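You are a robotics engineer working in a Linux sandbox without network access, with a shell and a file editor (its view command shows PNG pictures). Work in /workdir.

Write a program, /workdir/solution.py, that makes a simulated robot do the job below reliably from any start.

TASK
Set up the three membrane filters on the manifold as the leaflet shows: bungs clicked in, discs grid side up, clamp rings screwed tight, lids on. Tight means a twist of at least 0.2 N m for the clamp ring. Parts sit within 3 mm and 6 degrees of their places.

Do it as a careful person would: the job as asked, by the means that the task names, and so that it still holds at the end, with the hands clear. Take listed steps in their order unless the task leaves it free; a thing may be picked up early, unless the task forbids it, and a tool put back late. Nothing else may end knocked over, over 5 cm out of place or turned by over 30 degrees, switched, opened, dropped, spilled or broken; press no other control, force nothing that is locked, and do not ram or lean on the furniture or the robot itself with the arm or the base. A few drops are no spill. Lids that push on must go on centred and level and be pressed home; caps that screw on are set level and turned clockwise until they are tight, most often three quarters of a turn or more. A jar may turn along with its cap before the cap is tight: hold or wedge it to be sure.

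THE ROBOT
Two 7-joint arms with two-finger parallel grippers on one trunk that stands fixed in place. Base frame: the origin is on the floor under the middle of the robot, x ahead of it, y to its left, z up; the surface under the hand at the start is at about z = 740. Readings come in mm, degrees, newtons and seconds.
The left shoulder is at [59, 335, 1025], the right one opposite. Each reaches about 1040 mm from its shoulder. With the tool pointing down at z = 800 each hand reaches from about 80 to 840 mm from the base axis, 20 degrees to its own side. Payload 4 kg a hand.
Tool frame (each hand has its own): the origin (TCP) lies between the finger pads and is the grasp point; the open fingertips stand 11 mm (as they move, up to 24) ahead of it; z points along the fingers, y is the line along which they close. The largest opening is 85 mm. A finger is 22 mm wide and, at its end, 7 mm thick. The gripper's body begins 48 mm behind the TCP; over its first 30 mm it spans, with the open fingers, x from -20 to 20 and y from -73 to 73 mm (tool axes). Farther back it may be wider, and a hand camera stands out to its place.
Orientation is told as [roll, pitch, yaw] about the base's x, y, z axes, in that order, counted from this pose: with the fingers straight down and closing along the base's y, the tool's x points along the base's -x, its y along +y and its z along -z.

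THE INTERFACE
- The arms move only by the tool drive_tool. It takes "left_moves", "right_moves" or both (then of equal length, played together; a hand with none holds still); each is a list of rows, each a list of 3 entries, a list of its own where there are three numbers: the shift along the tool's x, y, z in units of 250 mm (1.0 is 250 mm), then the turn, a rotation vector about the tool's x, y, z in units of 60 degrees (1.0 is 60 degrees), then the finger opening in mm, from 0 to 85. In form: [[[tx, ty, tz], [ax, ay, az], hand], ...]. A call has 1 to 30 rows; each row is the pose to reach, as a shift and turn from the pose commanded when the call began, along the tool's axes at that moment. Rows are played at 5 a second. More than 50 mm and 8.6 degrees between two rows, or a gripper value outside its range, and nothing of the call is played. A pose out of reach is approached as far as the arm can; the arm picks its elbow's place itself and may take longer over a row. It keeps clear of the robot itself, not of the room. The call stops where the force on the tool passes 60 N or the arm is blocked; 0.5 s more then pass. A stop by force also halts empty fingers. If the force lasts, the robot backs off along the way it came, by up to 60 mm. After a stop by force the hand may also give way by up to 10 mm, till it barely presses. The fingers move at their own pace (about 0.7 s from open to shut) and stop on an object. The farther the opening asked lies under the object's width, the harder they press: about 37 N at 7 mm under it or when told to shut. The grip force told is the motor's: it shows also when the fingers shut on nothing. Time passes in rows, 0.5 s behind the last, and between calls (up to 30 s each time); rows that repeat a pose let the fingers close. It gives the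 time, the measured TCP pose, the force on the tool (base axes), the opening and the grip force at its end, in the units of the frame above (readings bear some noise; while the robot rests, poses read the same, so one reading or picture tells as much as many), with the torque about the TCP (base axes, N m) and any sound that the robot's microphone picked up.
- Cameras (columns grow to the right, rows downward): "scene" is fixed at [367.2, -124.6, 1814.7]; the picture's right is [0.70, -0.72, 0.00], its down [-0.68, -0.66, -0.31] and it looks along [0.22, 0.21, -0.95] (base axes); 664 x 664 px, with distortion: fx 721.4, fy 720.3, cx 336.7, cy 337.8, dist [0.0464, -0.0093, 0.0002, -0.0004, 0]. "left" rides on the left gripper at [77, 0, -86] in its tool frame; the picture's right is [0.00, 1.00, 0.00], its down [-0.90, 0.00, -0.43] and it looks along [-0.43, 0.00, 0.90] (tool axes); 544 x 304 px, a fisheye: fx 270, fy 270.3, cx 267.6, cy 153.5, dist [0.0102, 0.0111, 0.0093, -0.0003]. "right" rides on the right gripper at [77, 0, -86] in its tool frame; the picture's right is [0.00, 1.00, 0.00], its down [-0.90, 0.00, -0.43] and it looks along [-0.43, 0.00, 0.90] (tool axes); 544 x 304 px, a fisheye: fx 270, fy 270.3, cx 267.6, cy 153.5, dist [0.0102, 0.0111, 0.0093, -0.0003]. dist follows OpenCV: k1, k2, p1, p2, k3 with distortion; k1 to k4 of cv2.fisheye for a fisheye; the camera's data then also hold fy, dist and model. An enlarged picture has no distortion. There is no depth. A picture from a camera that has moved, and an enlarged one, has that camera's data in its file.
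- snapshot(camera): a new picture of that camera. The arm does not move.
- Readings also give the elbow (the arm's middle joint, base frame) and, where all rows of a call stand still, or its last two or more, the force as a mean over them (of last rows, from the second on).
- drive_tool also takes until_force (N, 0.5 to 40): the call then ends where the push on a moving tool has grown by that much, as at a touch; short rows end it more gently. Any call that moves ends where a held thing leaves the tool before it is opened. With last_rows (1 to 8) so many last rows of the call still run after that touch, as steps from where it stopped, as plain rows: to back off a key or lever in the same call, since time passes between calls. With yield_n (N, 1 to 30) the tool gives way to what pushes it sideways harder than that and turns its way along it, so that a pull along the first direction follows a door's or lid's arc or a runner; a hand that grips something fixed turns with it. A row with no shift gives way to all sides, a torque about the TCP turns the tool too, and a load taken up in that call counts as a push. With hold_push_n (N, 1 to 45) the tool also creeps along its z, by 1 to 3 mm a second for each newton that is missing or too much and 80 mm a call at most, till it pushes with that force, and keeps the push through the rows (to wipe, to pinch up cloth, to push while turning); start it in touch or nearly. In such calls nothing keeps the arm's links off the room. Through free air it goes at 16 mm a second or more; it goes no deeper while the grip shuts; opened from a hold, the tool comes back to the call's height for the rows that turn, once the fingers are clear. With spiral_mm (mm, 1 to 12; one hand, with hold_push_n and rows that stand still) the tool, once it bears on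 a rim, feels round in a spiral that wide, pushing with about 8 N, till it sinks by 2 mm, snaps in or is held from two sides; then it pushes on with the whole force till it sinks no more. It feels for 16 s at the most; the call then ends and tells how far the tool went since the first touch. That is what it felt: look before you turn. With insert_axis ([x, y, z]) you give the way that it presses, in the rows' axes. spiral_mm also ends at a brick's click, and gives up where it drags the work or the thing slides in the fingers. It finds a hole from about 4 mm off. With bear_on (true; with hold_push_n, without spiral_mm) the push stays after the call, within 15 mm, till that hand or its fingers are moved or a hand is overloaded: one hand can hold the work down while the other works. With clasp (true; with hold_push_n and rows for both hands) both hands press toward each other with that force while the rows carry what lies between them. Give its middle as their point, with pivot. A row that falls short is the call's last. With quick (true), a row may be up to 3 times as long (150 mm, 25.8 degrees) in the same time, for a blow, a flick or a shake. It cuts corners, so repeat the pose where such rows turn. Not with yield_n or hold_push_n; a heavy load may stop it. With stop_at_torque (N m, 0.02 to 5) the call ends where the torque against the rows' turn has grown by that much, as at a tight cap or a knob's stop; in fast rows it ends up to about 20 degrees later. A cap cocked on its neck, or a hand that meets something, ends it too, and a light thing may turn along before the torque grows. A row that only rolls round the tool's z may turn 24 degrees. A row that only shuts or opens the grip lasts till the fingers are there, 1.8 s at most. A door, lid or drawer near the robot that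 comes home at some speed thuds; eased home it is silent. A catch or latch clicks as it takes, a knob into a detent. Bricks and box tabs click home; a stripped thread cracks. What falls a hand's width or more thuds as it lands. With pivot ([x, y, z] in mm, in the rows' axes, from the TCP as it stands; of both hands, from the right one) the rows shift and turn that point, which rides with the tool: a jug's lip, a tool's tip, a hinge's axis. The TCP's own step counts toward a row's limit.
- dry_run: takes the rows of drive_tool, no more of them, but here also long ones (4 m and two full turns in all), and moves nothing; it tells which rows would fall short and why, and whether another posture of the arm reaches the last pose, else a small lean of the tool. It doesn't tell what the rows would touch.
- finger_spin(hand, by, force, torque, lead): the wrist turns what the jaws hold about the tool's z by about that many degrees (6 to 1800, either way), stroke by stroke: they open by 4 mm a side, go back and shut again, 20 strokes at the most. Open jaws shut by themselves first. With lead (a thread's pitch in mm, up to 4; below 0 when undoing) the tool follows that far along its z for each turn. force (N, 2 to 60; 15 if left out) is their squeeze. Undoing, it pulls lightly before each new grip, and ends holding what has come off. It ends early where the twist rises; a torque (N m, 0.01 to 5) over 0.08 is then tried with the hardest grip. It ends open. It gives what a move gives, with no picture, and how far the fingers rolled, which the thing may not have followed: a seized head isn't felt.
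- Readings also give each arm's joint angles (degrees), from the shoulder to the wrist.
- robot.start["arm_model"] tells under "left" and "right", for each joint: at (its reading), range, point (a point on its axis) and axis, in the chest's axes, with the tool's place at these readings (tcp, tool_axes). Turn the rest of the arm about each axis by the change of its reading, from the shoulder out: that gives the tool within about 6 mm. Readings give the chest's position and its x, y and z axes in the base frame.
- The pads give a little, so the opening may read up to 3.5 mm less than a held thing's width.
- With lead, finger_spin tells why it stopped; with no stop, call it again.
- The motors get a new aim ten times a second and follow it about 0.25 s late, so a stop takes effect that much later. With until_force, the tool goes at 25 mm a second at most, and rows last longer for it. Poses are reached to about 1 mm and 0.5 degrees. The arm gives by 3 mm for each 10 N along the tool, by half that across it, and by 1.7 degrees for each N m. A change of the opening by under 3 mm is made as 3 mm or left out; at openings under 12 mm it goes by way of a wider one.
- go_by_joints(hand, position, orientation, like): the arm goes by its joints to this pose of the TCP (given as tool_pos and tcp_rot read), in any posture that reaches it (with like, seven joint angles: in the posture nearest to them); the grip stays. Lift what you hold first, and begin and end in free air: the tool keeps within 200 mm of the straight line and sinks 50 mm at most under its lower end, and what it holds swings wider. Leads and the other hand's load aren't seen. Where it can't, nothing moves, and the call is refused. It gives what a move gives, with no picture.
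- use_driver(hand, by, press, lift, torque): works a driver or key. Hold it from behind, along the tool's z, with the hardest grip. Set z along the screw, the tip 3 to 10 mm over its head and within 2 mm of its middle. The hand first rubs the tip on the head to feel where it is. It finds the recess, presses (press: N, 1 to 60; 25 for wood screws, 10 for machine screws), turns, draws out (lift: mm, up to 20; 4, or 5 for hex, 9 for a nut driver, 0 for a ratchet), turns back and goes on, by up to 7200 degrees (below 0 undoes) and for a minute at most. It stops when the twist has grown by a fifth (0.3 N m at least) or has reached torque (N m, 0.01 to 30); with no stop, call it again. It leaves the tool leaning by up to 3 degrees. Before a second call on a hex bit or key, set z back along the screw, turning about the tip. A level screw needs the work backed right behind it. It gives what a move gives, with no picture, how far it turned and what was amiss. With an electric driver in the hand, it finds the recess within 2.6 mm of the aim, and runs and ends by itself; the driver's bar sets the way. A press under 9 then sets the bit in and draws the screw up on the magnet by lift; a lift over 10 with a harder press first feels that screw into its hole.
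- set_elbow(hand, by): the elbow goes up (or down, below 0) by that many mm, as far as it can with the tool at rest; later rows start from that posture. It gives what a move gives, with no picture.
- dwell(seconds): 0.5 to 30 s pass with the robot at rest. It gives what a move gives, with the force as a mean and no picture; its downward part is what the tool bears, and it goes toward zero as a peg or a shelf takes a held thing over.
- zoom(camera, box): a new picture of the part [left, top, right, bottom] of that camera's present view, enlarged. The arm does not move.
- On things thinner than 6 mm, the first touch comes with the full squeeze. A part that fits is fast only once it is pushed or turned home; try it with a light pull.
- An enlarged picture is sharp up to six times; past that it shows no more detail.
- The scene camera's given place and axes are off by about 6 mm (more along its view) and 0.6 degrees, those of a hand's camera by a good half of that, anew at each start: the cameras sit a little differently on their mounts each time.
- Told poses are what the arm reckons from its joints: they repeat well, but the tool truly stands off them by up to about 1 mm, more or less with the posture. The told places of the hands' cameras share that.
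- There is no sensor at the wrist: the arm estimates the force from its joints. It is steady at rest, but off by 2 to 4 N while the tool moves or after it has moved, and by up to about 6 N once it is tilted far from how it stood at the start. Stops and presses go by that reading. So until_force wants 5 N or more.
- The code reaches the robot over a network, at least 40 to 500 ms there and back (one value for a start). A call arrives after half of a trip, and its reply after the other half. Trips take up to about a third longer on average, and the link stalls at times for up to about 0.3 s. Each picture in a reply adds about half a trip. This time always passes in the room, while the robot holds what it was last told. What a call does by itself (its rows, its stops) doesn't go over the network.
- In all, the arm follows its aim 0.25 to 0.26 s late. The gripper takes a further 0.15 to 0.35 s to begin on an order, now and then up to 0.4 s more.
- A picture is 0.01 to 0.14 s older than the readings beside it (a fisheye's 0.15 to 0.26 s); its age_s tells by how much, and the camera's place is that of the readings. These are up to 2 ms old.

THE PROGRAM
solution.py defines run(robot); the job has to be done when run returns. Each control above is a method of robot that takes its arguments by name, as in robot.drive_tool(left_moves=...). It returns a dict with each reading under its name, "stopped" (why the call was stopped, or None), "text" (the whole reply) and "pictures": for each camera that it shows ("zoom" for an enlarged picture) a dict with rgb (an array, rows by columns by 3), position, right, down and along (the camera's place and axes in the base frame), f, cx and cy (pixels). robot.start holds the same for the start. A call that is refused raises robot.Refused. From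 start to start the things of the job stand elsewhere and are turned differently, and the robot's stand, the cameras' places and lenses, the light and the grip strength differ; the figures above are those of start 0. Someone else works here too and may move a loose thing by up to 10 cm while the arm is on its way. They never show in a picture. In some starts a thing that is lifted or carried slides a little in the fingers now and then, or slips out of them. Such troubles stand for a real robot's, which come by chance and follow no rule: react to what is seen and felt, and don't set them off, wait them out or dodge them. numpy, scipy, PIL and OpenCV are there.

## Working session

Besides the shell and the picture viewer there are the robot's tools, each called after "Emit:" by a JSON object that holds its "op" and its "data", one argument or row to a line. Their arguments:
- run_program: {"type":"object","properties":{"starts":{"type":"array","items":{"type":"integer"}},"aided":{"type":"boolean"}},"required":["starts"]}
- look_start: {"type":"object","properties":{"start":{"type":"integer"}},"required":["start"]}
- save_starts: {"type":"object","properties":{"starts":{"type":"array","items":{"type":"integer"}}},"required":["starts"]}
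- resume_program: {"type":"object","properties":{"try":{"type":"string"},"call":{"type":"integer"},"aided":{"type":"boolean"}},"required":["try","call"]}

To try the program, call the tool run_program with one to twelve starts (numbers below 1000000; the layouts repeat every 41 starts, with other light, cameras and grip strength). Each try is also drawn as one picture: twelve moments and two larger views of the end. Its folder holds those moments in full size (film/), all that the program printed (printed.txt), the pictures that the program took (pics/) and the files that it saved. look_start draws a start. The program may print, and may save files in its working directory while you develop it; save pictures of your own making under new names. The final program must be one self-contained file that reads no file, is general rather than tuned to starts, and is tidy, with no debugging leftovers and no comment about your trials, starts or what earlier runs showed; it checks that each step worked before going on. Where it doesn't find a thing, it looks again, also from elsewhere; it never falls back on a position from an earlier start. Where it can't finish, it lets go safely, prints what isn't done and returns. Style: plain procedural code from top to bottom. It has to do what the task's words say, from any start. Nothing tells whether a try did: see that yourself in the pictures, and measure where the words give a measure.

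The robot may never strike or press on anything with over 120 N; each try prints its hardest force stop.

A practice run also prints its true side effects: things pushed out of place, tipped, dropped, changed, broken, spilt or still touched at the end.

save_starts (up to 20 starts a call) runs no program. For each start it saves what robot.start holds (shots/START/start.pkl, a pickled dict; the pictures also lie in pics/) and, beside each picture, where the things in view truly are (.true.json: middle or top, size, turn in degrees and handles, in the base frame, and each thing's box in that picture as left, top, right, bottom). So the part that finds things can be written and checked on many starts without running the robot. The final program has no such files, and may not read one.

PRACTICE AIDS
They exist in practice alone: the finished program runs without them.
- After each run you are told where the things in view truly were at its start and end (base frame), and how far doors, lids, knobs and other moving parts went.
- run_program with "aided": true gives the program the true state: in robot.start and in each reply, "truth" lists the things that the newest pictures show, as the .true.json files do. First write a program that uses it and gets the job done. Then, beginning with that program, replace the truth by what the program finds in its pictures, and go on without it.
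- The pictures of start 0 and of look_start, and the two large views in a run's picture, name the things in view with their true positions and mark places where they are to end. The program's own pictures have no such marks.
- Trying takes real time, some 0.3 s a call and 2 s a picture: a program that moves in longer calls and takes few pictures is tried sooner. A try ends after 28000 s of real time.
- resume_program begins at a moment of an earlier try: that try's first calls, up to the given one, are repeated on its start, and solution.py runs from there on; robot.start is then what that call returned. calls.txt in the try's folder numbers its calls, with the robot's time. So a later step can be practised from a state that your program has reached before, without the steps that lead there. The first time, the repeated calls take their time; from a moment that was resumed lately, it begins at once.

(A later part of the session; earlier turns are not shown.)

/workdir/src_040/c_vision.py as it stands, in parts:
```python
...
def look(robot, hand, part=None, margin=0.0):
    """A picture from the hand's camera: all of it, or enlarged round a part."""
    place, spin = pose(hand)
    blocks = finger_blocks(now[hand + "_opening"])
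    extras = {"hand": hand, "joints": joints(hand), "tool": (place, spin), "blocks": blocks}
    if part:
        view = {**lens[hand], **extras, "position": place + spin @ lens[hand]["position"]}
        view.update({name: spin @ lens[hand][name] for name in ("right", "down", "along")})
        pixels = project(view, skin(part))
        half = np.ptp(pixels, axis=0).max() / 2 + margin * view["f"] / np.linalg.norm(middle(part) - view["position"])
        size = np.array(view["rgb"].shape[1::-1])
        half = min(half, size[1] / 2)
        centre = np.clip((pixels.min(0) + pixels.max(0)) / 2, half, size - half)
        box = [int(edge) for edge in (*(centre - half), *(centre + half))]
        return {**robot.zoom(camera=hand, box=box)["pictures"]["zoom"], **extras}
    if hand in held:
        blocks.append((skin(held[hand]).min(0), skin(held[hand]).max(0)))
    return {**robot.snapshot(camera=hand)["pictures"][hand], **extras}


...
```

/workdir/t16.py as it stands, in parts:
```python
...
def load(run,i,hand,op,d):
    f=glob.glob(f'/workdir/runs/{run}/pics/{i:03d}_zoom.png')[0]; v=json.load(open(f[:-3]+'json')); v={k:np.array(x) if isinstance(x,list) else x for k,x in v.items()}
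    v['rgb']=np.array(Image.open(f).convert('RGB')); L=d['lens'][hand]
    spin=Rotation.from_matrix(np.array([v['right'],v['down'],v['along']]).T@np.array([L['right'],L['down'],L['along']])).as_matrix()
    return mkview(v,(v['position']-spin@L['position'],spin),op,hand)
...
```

View /workdir/runs/040_start617099/film.png

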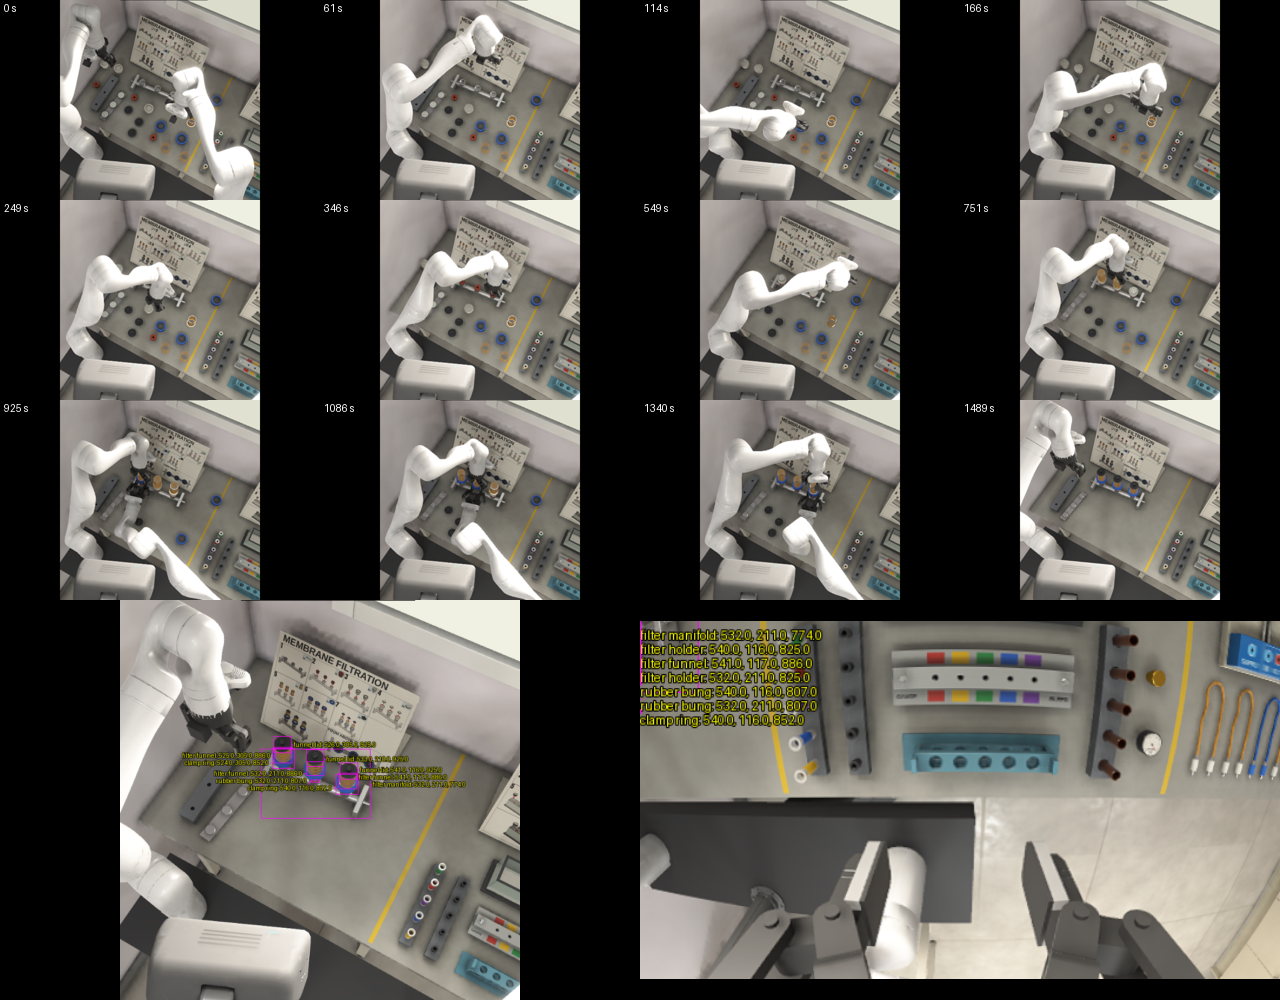

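```bash
cd /workdir; ls runs/040_start617099/pics | head -8; ls runs/040_start617099/pics | wc -l; python3 - <<'E'
import glob,cv2,numpy as np
ims=[]
order=[210757, 856519, 819442, 723103, 473843, 650286, 315325, 617099, 326066, 888889, 436296, 295007]
for s in order:
    d=f'runs/040_start{s}'
    L=[l.split() for l in open(d+'/calls.txt')]
    sn=[(int(l[0]),float(l[1])) for l in L if l[-1]=='snapshot']
    groups=[]
    for n,t in sn:
        if groups and n-groups[-1][-1][0]<8: groups[-1].append((n,t))
        else: groups.append([(n,t)])
    print(s,[(g[0][0],round(g[0][1]),len(g)) for g in groups])
    im=cv2.imread(sorted(glob.glob(d+'/film/*.png'))[-1]); h=im.shape[0]
    im=cv2.resize(im[int(h*.08):int(h*.72),int(h*.1):int(h*.8)],(400,366),interpolation=cv2.INTER_AREA)
    cv2.putText(im,str(s),(4,18),0,0.6,(0,255,255),2); ims.append(im)
cv2.imwrite('m1.png',np.vstack([np.hstack(ims[i:i+4]) for i in (0,4,8)]))
E
```

```text
000_left.json
000_left.png
000_right.json
000_right.png
000_scene.json
000_scene.png
007_left.json
007_left.png
326
210757 [(5, 21, 9), (78, 156, 9)]
856519 [(5, 21, 9), (80, 162, 9), (227, 374, 9), (470, 715, 9)]
819442 [(5, 22, 9), (81, 170, 9), (156, 286, 9), (369, 621, 9), (447, 752, 9), (484, 833, 9)]
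723103 [(5, 22, 9), (78, 158, 9)]
473843 [(5, 21, 9), (81, 171, 9)]
650286 [(5, 21, 9), (80, 170, 9), (255, 436, 9), (441, 718, 9), (484, 800, 9)]
315325 [(5, 21, 9), (81, 166, 9), (325, 498, 9), (878, 1463, 9)]
617099 [(5, 21, 9), (79, 161, 9), (342, 501, 9), (470, 681, 9)]
326066 [(5, 22, 9), (85, 192, 9)]
888889 [(5, 20, 9), (80, 173, 9), (779, 1293, 9)]
436296 [(5, 22, 9), (80, 193, 9)]
295007 [(5, 21, 9), (81, 165, 9), (193, 333, 9)]
```

View /workdir/m1.png

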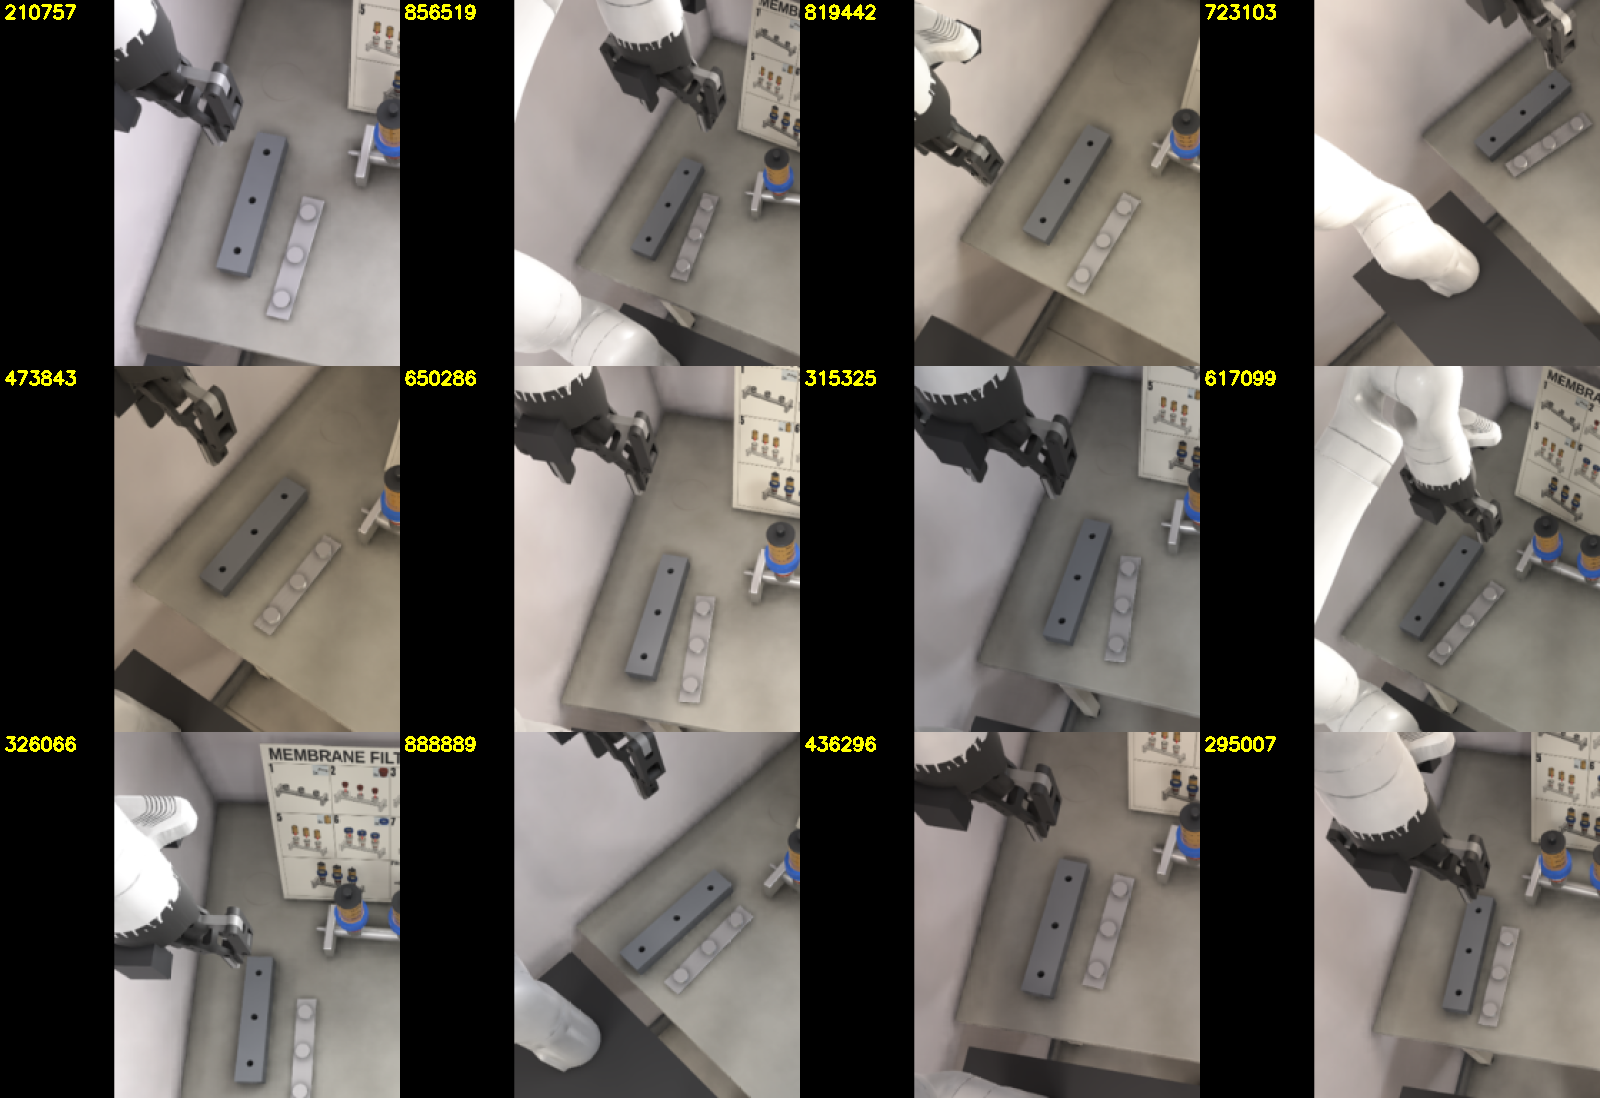

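```bash
cd /workdir; python3 - <<'E'
import glob,cv2,numpy as np
ims=[]
order=[210757, 856519, 819442, 723103, 473843, 650286, 315325, 617099, 326066, 888889, 436296, 295007]
for s in order:
    d=f'runs/040_start{s}'
    im=cv2.imread(sorted(glob.glob(d+'/film/*.png'))[-1]); h,w=im.shape[:2]
    im=im[:,(w-h)//2:(w+h)//2]
    im=cv2.resize(im,(400,400),interpolation=cv2.INTER_AREA)
    cv2.putText(im,str(s),(4,18),0,0.6,(0,0,255),2); ims.append(im)
print(h,w)
cv2.imwrite('m1.png',np.vstack([np.hstack(ims[i:i+4]) for i in (0,4,8)]))
E
ls runs/040_start617099/pics | grep png | tr '\n' ' ' | cut -c1-2500; cat pm.py
```

```text
400 640
000_left.png 000_right.png 000_scene.png 007_left.png 009_left.png 012_left.png 014_left.png 016_left.png 019_left.png 021_left.png 024_left.png 026_left.png 034_zoom.png 038_zoom.png 043_zoom.png 046_zoom.png 051_zoom.png 056_zoom.png 060_zoom.png 068_zoom.png 072_zoom.png 079_zoom.png 082_zoom.png 086_zoom.png 091_zoom.png 094_zoom.png 098_left.png 100_left.png 103_left.png 105_left.png 107_left.png 109_left.png 112_left.png 114_left.png 116_left.png 122_zoom.png 125_zoom.png 135_zoom.png 136_zoom.png 147_zoom.png 165_zoom.png 168_zoom.png 178_zoom.png 179_zoom.png 190_zoom.png 207_zoom.png 210_zoom.png 221_zoom.png 222_zoom.png 233_zoom.png 248_zoom.png 251_zoom.png 260_zoom.png 261_zoom.png 271_zoom.png 276_zoom.png 280_zoom.png 290_zoom.png 291_zoom.png 301_zoom.png 307_zoom.png 310_zoom.png 322_zoom.png 323_zoom.png 333_zoom.png 340_zoom.png 343_zoom.png 352_zoom.png 353_zoom.png 363_zoom.png 368_zoom.png 371_zoom.png 380_left.png 383_left.png 385_left.png 387_left.png 389_left.png 391_left.png 393_left.png 395_left.png 397_left.png 402_zoom.png 405_zoom.png 407_zoom.png 411_zoom.png 414_zoom.png 424_zoom.png 425_zoom.png 434_zoom.png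 440_zoom.png 443_zoom.png 454_zoom.png 455_zoom.png 464_zoom.png 469_zoom.png 472_zoom.png 484_zoom.png 485_zoom.png 494_zoom.png 500_zoom.png 503_zoom.png 514_left.png 516_left.png 518_left.png 520_left.png 522_left.png 524_left.png 526_left.png 528_left.png 530_left.png 535_zoom.png 538_zoom.png 540_zoom.png 545_zoom.png 548_zoom.png 558_zoom.png 559_zoom.png 569_zoom.png 575_zoom.png 578_zoom.png 587_zoom.png 588_zoom.png 598_zoom.png 604_zoom.png 607_zoom.png 617_zoom.png 618_zoom.png 627_zoom.png 639_zoom.png 686_zoom.png 699_zoom.png 702_zoom.png 712_zoom.png 713_zoom.png 722_zoom.png 733_zoom.png 780_zoom.png 793_zoom.png 796_zoom.png 805_zoom.png 806_zoom.png 816_zoom.png 828_zoom.png 875_zoom.png 889_zoom.png 892_zoom.png 902_zoom.png 903_zoom.png 912_zoom.png 918_zoom.png 922_zoom.png 932_zoom.png 933_zoom.png 942_zoom.png 948_zoom.png 951_zoom.png 954_zoom.png 964_zoom.png 965_zoom.png 973_zoom.png 976_zoom.png 979_zoom.png 982_zoom.png 
import sys,glob
from PIL import Image,ImageDraw
run=sys.argv[1]; cols=int(sys.argv[2]); S=int(sys.argv[3]); ids=sys.argv[4:]
W=Image.new('RGB',(cols*S,((len(ids)+cols-1)//cols)*S))
    f=glob.glob(f'runs/{run}/pics/{int(i):03d}_*.png')[0]; im=Image.open(f).convert('RGB'); im.thumbnail((S,S),Image.LANCZOS)
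    W.paste(im,(k%cols*S,k//cols*S)); ImageDraw.Draw(W).text((k%cols*S+3,k//cols*S+3),str(i),fill=(255,0,0))
W.save('m1.png')
```

View /workdir/m1.png

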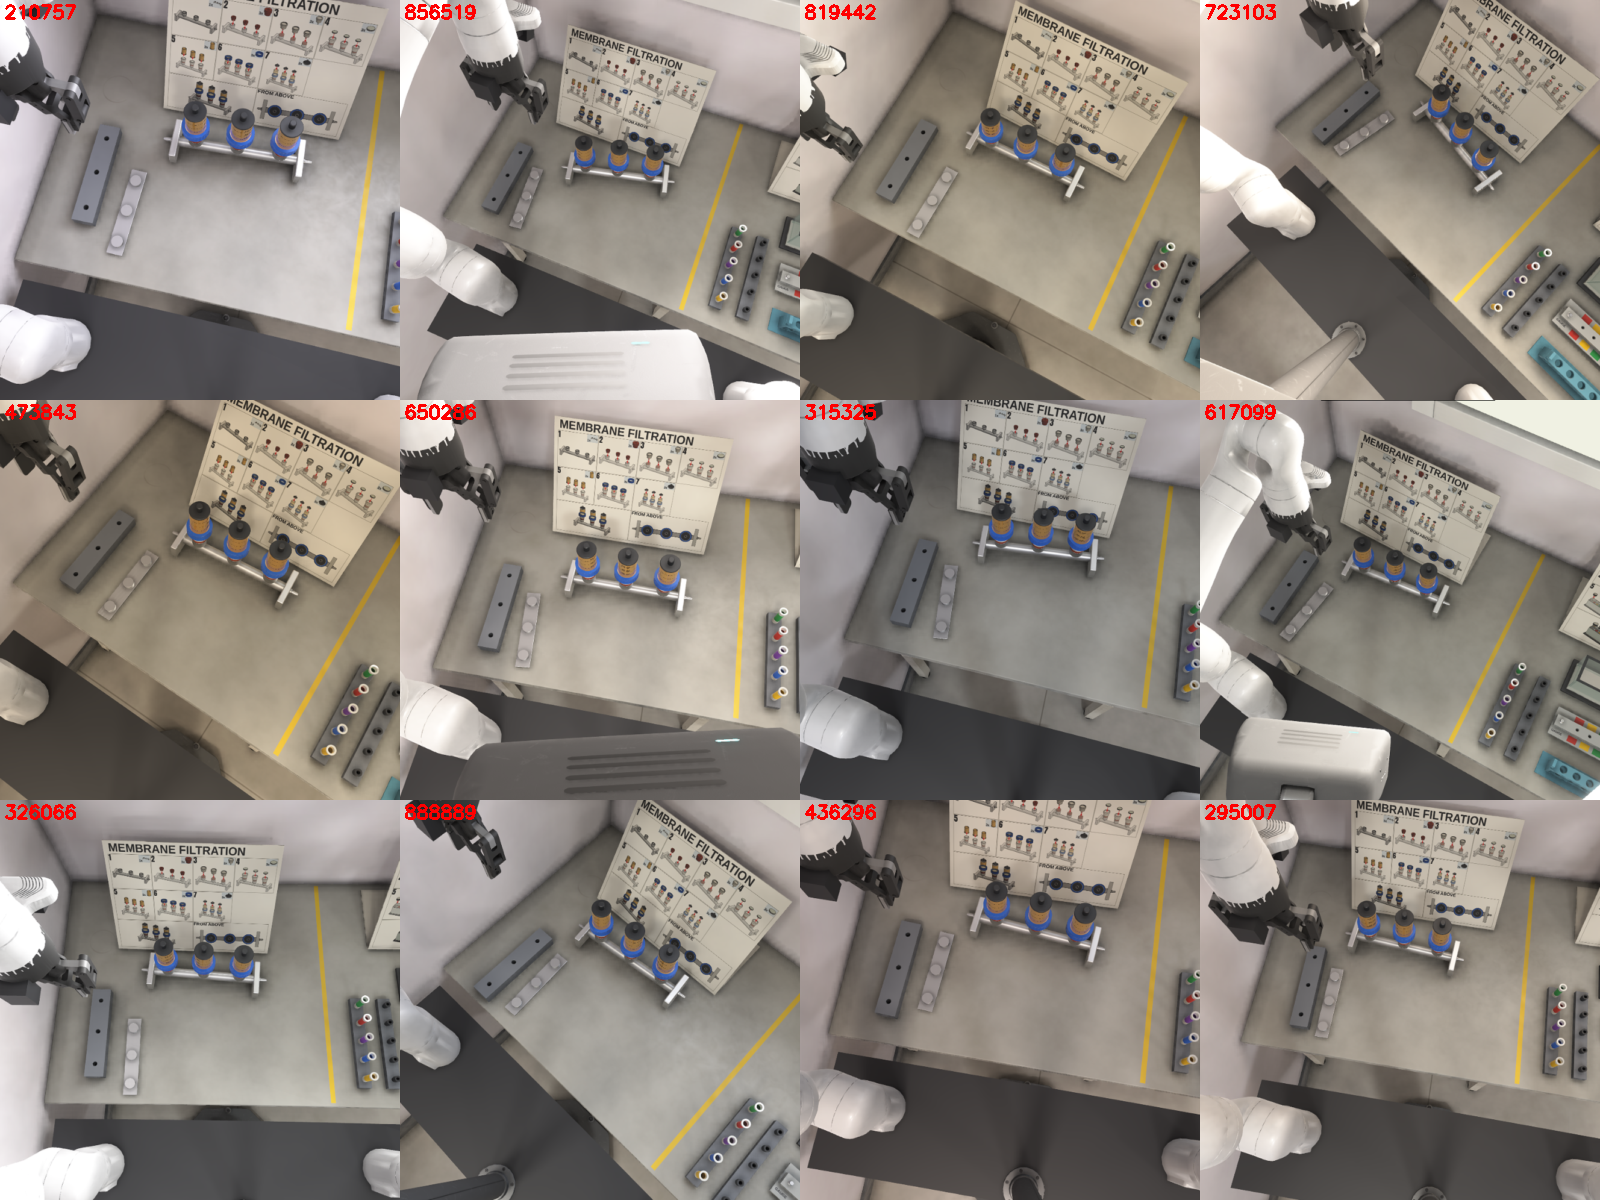

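```bash
cd /workdir; python3 - <<'E'
import glob,cv2,numpy as np,os
order=[856519, 819442, 650286, 315325, 617099, 888889, 295007]
rows=[]
for s in order:
    fs=sorted(glob.glob(f'runs/040_start{s}/pics/*.png'),key=lambda f:int(os.path.basename(f).split('_')[0]))[3:]
    starts=[i for i in range(len(fs)) if 'left' in fs[i] and (i==0 or 'left' not in fs[i-1])][2:]
    for i in starts:
        sel=fs[i-3:i]+fs[i+9:i+15]
        r=[]
        for f in sel:
            im=cv2.resize(cv2.imread(f),(175,175),interpolation=cv2.INTER_AREA)
            cv2.putText(im,f"{s} {os.path.basename(f)[:4]}",(2,12),0,0.4,(0,0,255),1); r.append(im)
        r.insert(3,np.zeros((175,12,3),np.uint8))
        rows.append(np.hstack(r))
print(len(rows))
cv2.imwrite('m1.png',np.vstack(rows[:8])); cv2.imwrite('m2.png',np.vstack(rows[8:]))
E
```

```text
15
```

View /workdir/m1.png

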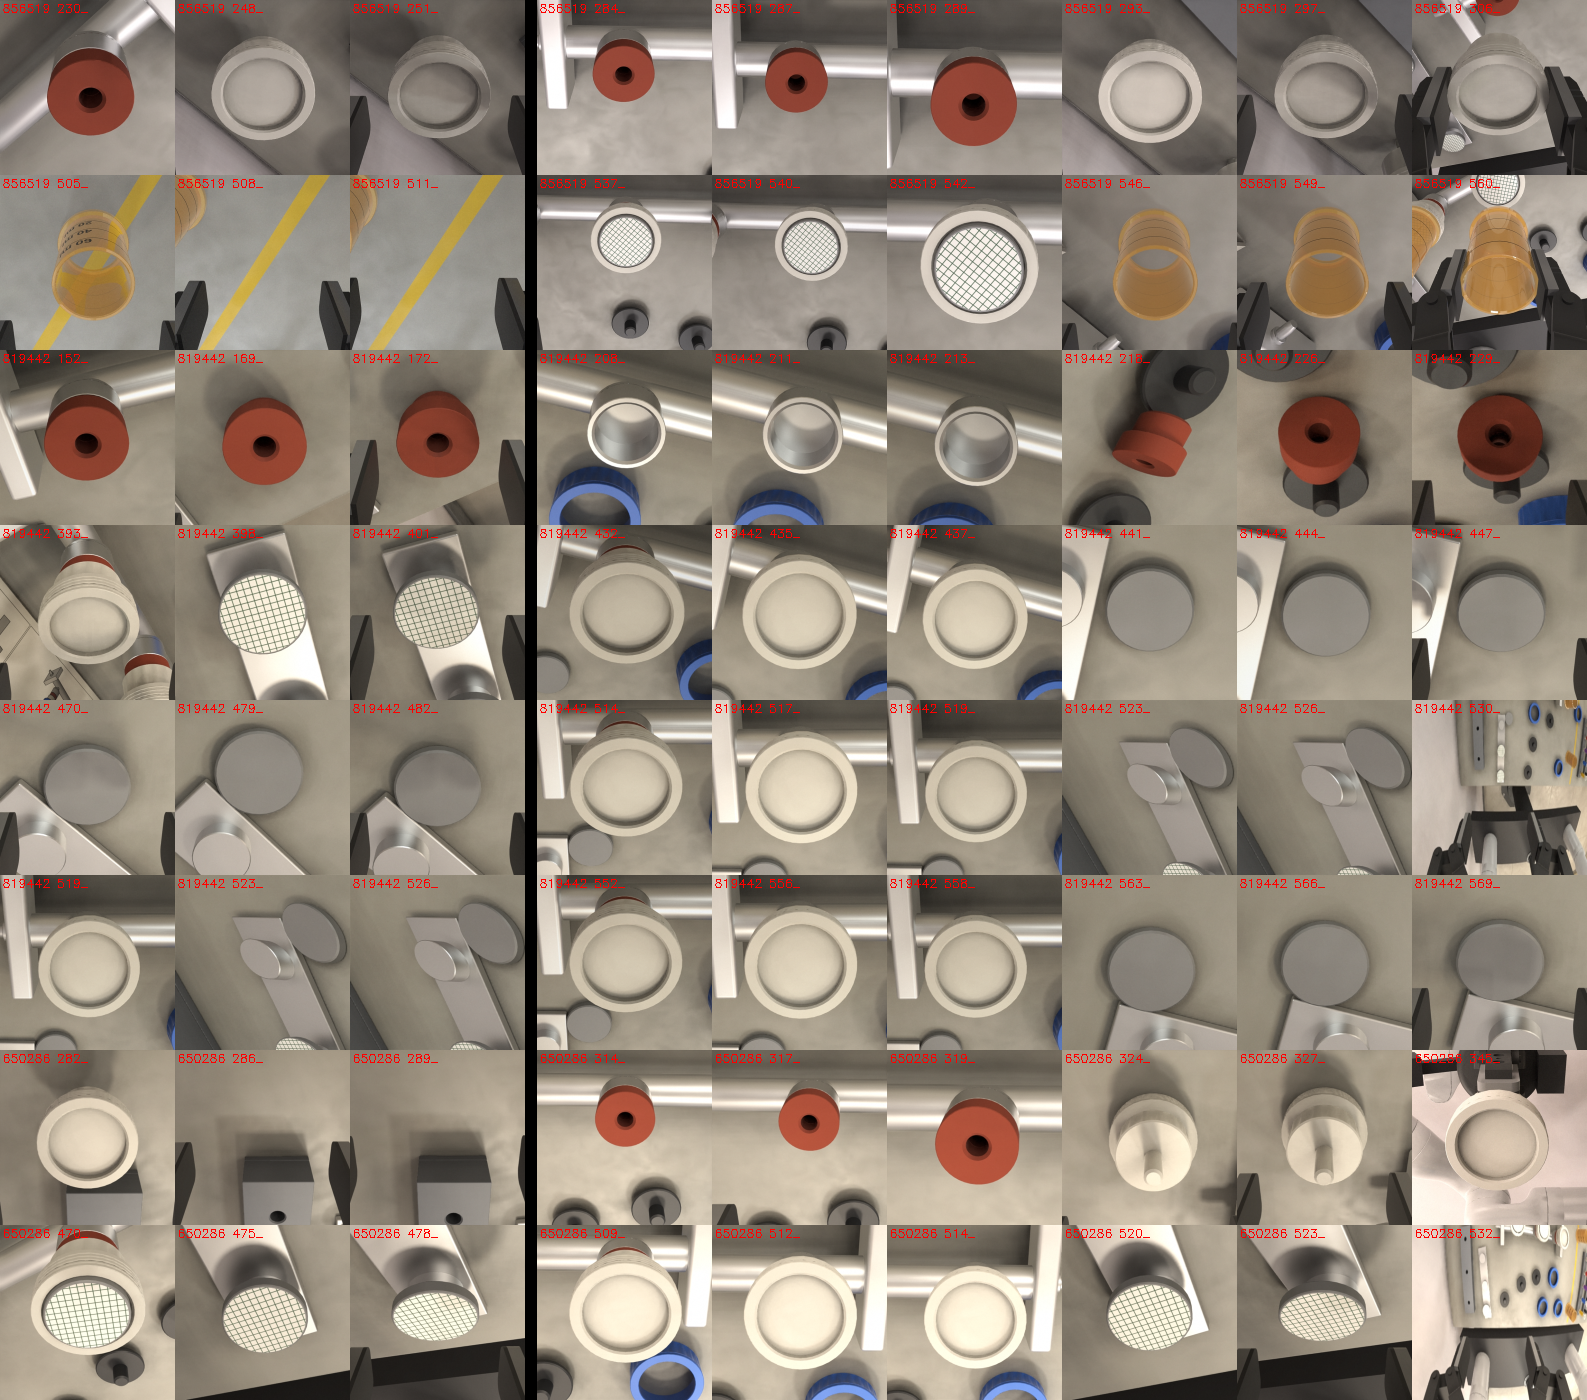

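View /workdir/m2.png

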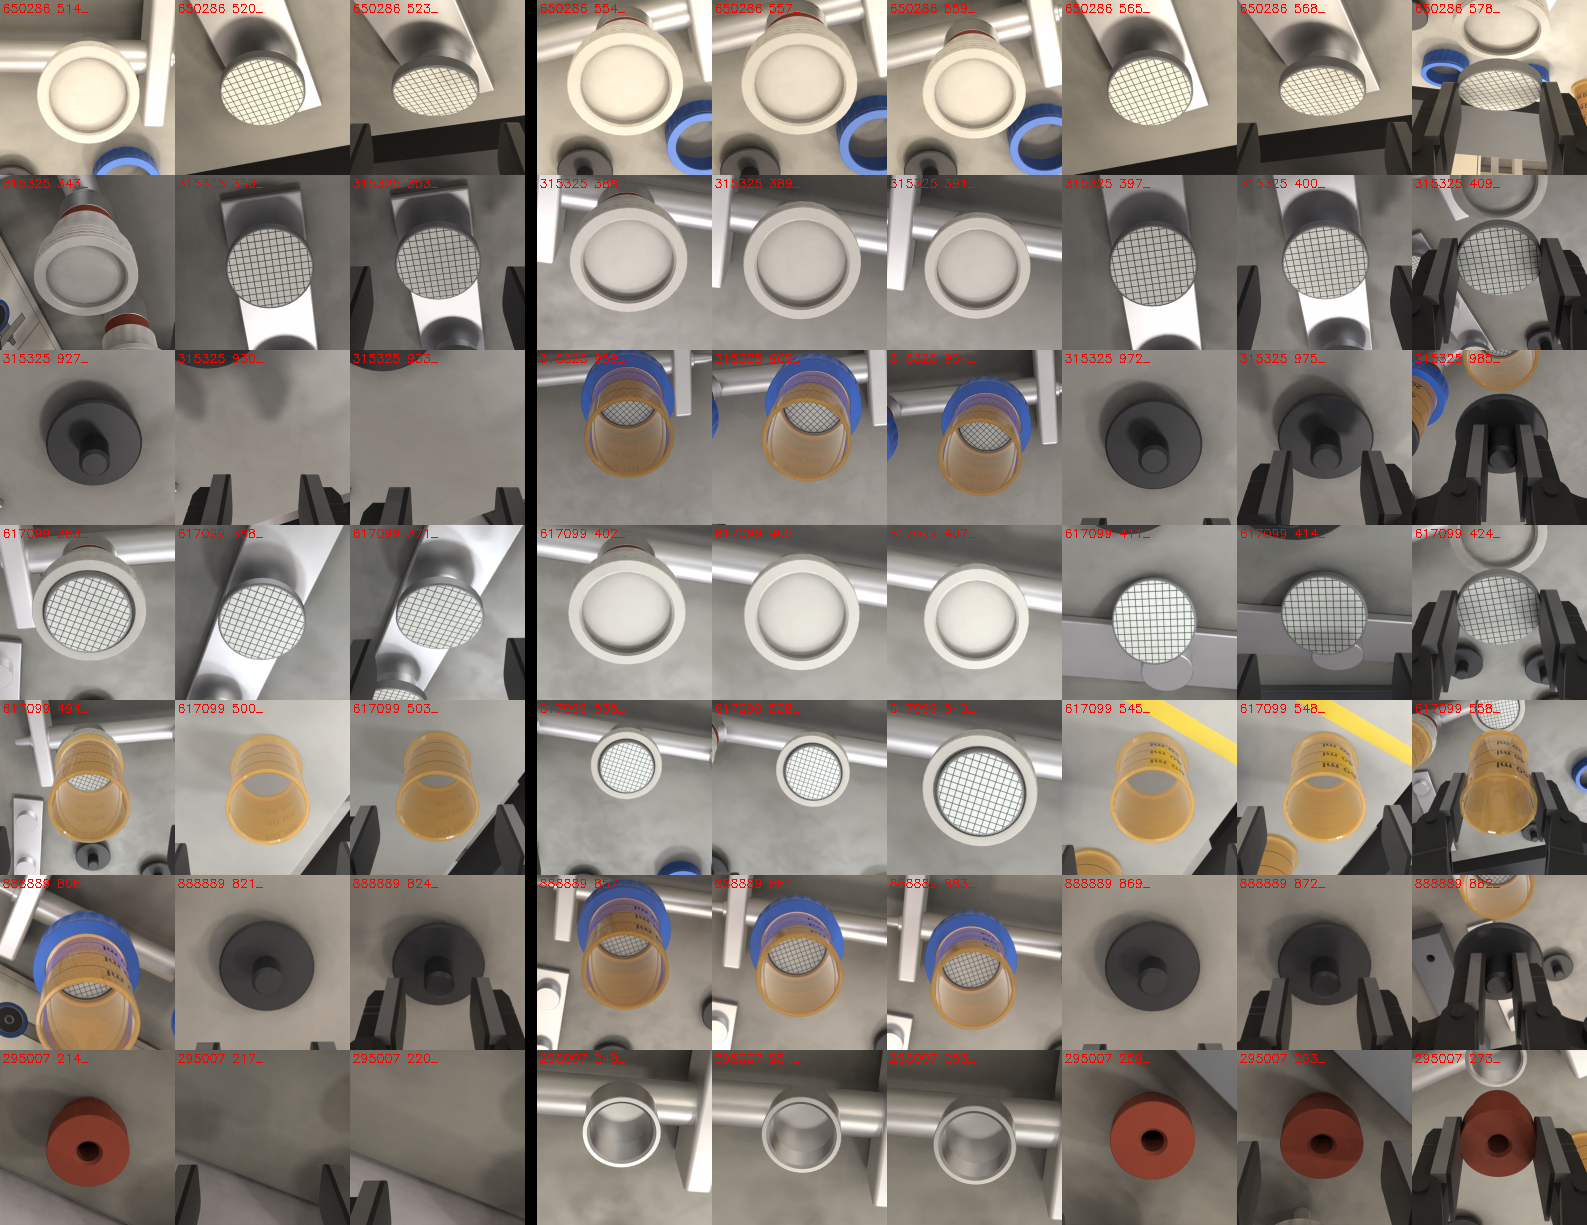

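```bash
cd /workdir; cat runs/040_start617099/pics/363_zoom.json | head -c 900; echo; python3 - <<'E'
import glob,cv2,numpy as np,os,json
M={210757:(545,75,-87),856519:(508,170,-77),819442:(618,100,-90),723103:(532,170,81),473843:(581,128,-86),650286:(483,70,89),315325:(586,90,-84),617099:(532,211,-85),326066:(541,100,-95),888889:(548,147,96),436296:(521,65,-96),295007:(583,166,-95)}
ims=[]
for s,(x,y,a) in M.items():
    fs=sorted(glob.glob(f'runs/040_start{s}/pics/*_zoom.png'),key=lambda f:int(os.path.basename(f).split('_')[0]))
    for k in (-1,0,1):
        P=np.array([x+95*k*np.cos(np.radians(a)),y+95*k*np.sin(np.radians(a)),0.]); best=None
        for f in fs:
            c=json.load(open(f[:-3]+'json')); c=c.get('camera',c) if isinstance(c.get('camera'),dict) else c
            def off(z):
                d=P+[0,0,z]-np.array(c['position']); al=np.array(c['along']); return np.linalg.norm(d-al*(d@al))
            if off(853)<5 and off(853)<min(off(825),off(886)): best=f
        im=cv2.resize(cv2.imread(best),(170,170),interpolation=cv2.INTER_AREA) if best else np.zeros((170,170,3),np.uint8)
        cv2.putText(im,f"{s} {os.path.basename(best or '')[:4]}",(2,12),0,0.4,(0,0,255),1); ims.append(im)
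cv2.imwrite('m1.png',np.vstack([np.hstack(ims[i:i+9]) for i in range(0,36,9)]))
E
awk '{d=$2-p; p=$2; if(NR>=95&&NR<=235||NR>=328&&NR<=343||NR>=455&&NR<=471) printf "%s%s:%.1f ", $1, substr($4,1,1), d}' runs/040_start617099/calls.txt; echo; echo;  awk '{d=$2-p; p=$2; if(NR>=422&&NR<=442||NR>=465&&NR<=485) printf "%s%s:%.1f ", $1, substr($4,1,1), d}' runs/040_start650286/calls.txt
```

```text
{"position": [599.2, 304.7, 990.9], "right": [0.0046, -1.0, -0.0065], "down": [-0.9106, -0.0069, 0.4132], "along": [-0.4132, 0.0041, -0.9106], "f": 1095.4, "cx": 274.7, "cy": 215.1, "age_s": 0.18}
95s:0.2 96d:15.6 97g:2.2 98g:2.1 99d:0.9 100z:0.1 101d:1.5 102d:0.9 103z:0.2 104d:1.0 105d:1.3 106d:0.9 107d:1.2 108d:1.7 109g:1.7 110d:0.9 111d:0.8 112z:0.2 113z:0.7 114d:0.9 115d:1.5 116d:4.1 117d:1.4 118d:1.2 119d:1.3 120d:1.3 121d:1.3 122d:0.8 123z:0.2 124d:2.1 125g:1.1 126d:0.9 127d:1.1 128d:1.5 129d:1.2 130d:1.3 131d:1.2 132d:1.3 133d:1.1 134d:1.6 135d:1.7 136g:1.9 137g:1.8 138d:0.9 139z:0.1 140d:1.6 141d:0.8 142z:0.2 143d:1.0 144d:1.3 145d:0.8 146d:1.9 147d:1.7 148g:2.5 149d:0.8 150d:1.0 151z:0.2 152z:0.6 153d:1.0 154d:2.0 155d:4.1 156d:1.3 157d:1.3 158d:1.3 159d:1.2 160d:1.3 161d:0.9 162z:0.1 163d:1.9 164g:2.0 165d:0.8 166d:1.1 167d:1.4 168d:1.3 169d:1.2 170d:1.3 171d:1.3 172d:1.7 173d:1.6 174g:2.3 175g:2.3 176d:0.9 177d:0.9 178z:0.2 179d:1.5 180d:0.9 181z:0.2 182d:1.1 183d:1.2 184d:0.9 185d:1.4 186d:1.9 187g:2.2 188g:2.1 189d:1.1 190d:0.8 191z:0.2 192z:0.7 193d:1.0 194d:2.1 195d:4.1 196d:1.6 197d:0.8 198d:1.5 199d:1.3 200d:1.2 201d:0.9 202z:0.2 203d:2.1 204g:2.0 205d:0.9 206d:1.1 207d:1.3 208d:1.2 209d:1.2 210d:1.3 211d:1.3 212d:1.6 213d:1.8 214g:2.2 215d:0.9 216z:0.2 217d:1.3 218d:0.9 219z:0.2 220d:1.1 221d:1.5 222d:0.9 223d:1.5 224d:1.6 225g:1.7 226d:0.9 227z:0.2 228z:0.8 229d:1.2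 230d:1.3 231d:1.4 232d:2.0 233d:1.2 234d:1.3 235d:1.3 328g:1.9 329d:0.9 330z:0.1 331d:1.6 332d:0.8 333z:0.2 334d:1.1 335d:1.3 336d:0.8 337d:1.3 338d:1.7 339d:1.2 340d:1.5 341g:2.1 342s:0.2 343g:2.7 455g:2.1 456d:0.8 457z:0.2 458d:1.3 459d:1.0 460z:0.2 461d:1.2 462d:1.8 463d:0.9 464d:1.3 465d:1.4 466d:1.4 467d:1.7 468g:2.6 469g:2.4 470s:0.2 471g:2.7 

422d:1.4 423d:1.0 424z:0.3 425d:2.2 426g:3.0 427d:1.2 428d:1.0 429z:0.3 430d:1.6 431d:1.0 432z:0.3 433d:1.3 434d:1.4 435d:1.0 436d:1.5 437d:1.6 438d:1.6 439d:1.6 440g:2.1 441s:0.2 442g:2.8 465d:1.8 466z:0.3 467d:2.1 468g:2.1 469g:2.1 470d:1.0 471d:1.0 472z:0.2 473d:1.7 474d:1.0 475z:0.3 476d:1.3 477d:1.3 478d:1.0 479d:1.6 480d:1.6 481d:1.4 482d:1.6 483g:2.2 484s:0.3 485g:2.7 
```

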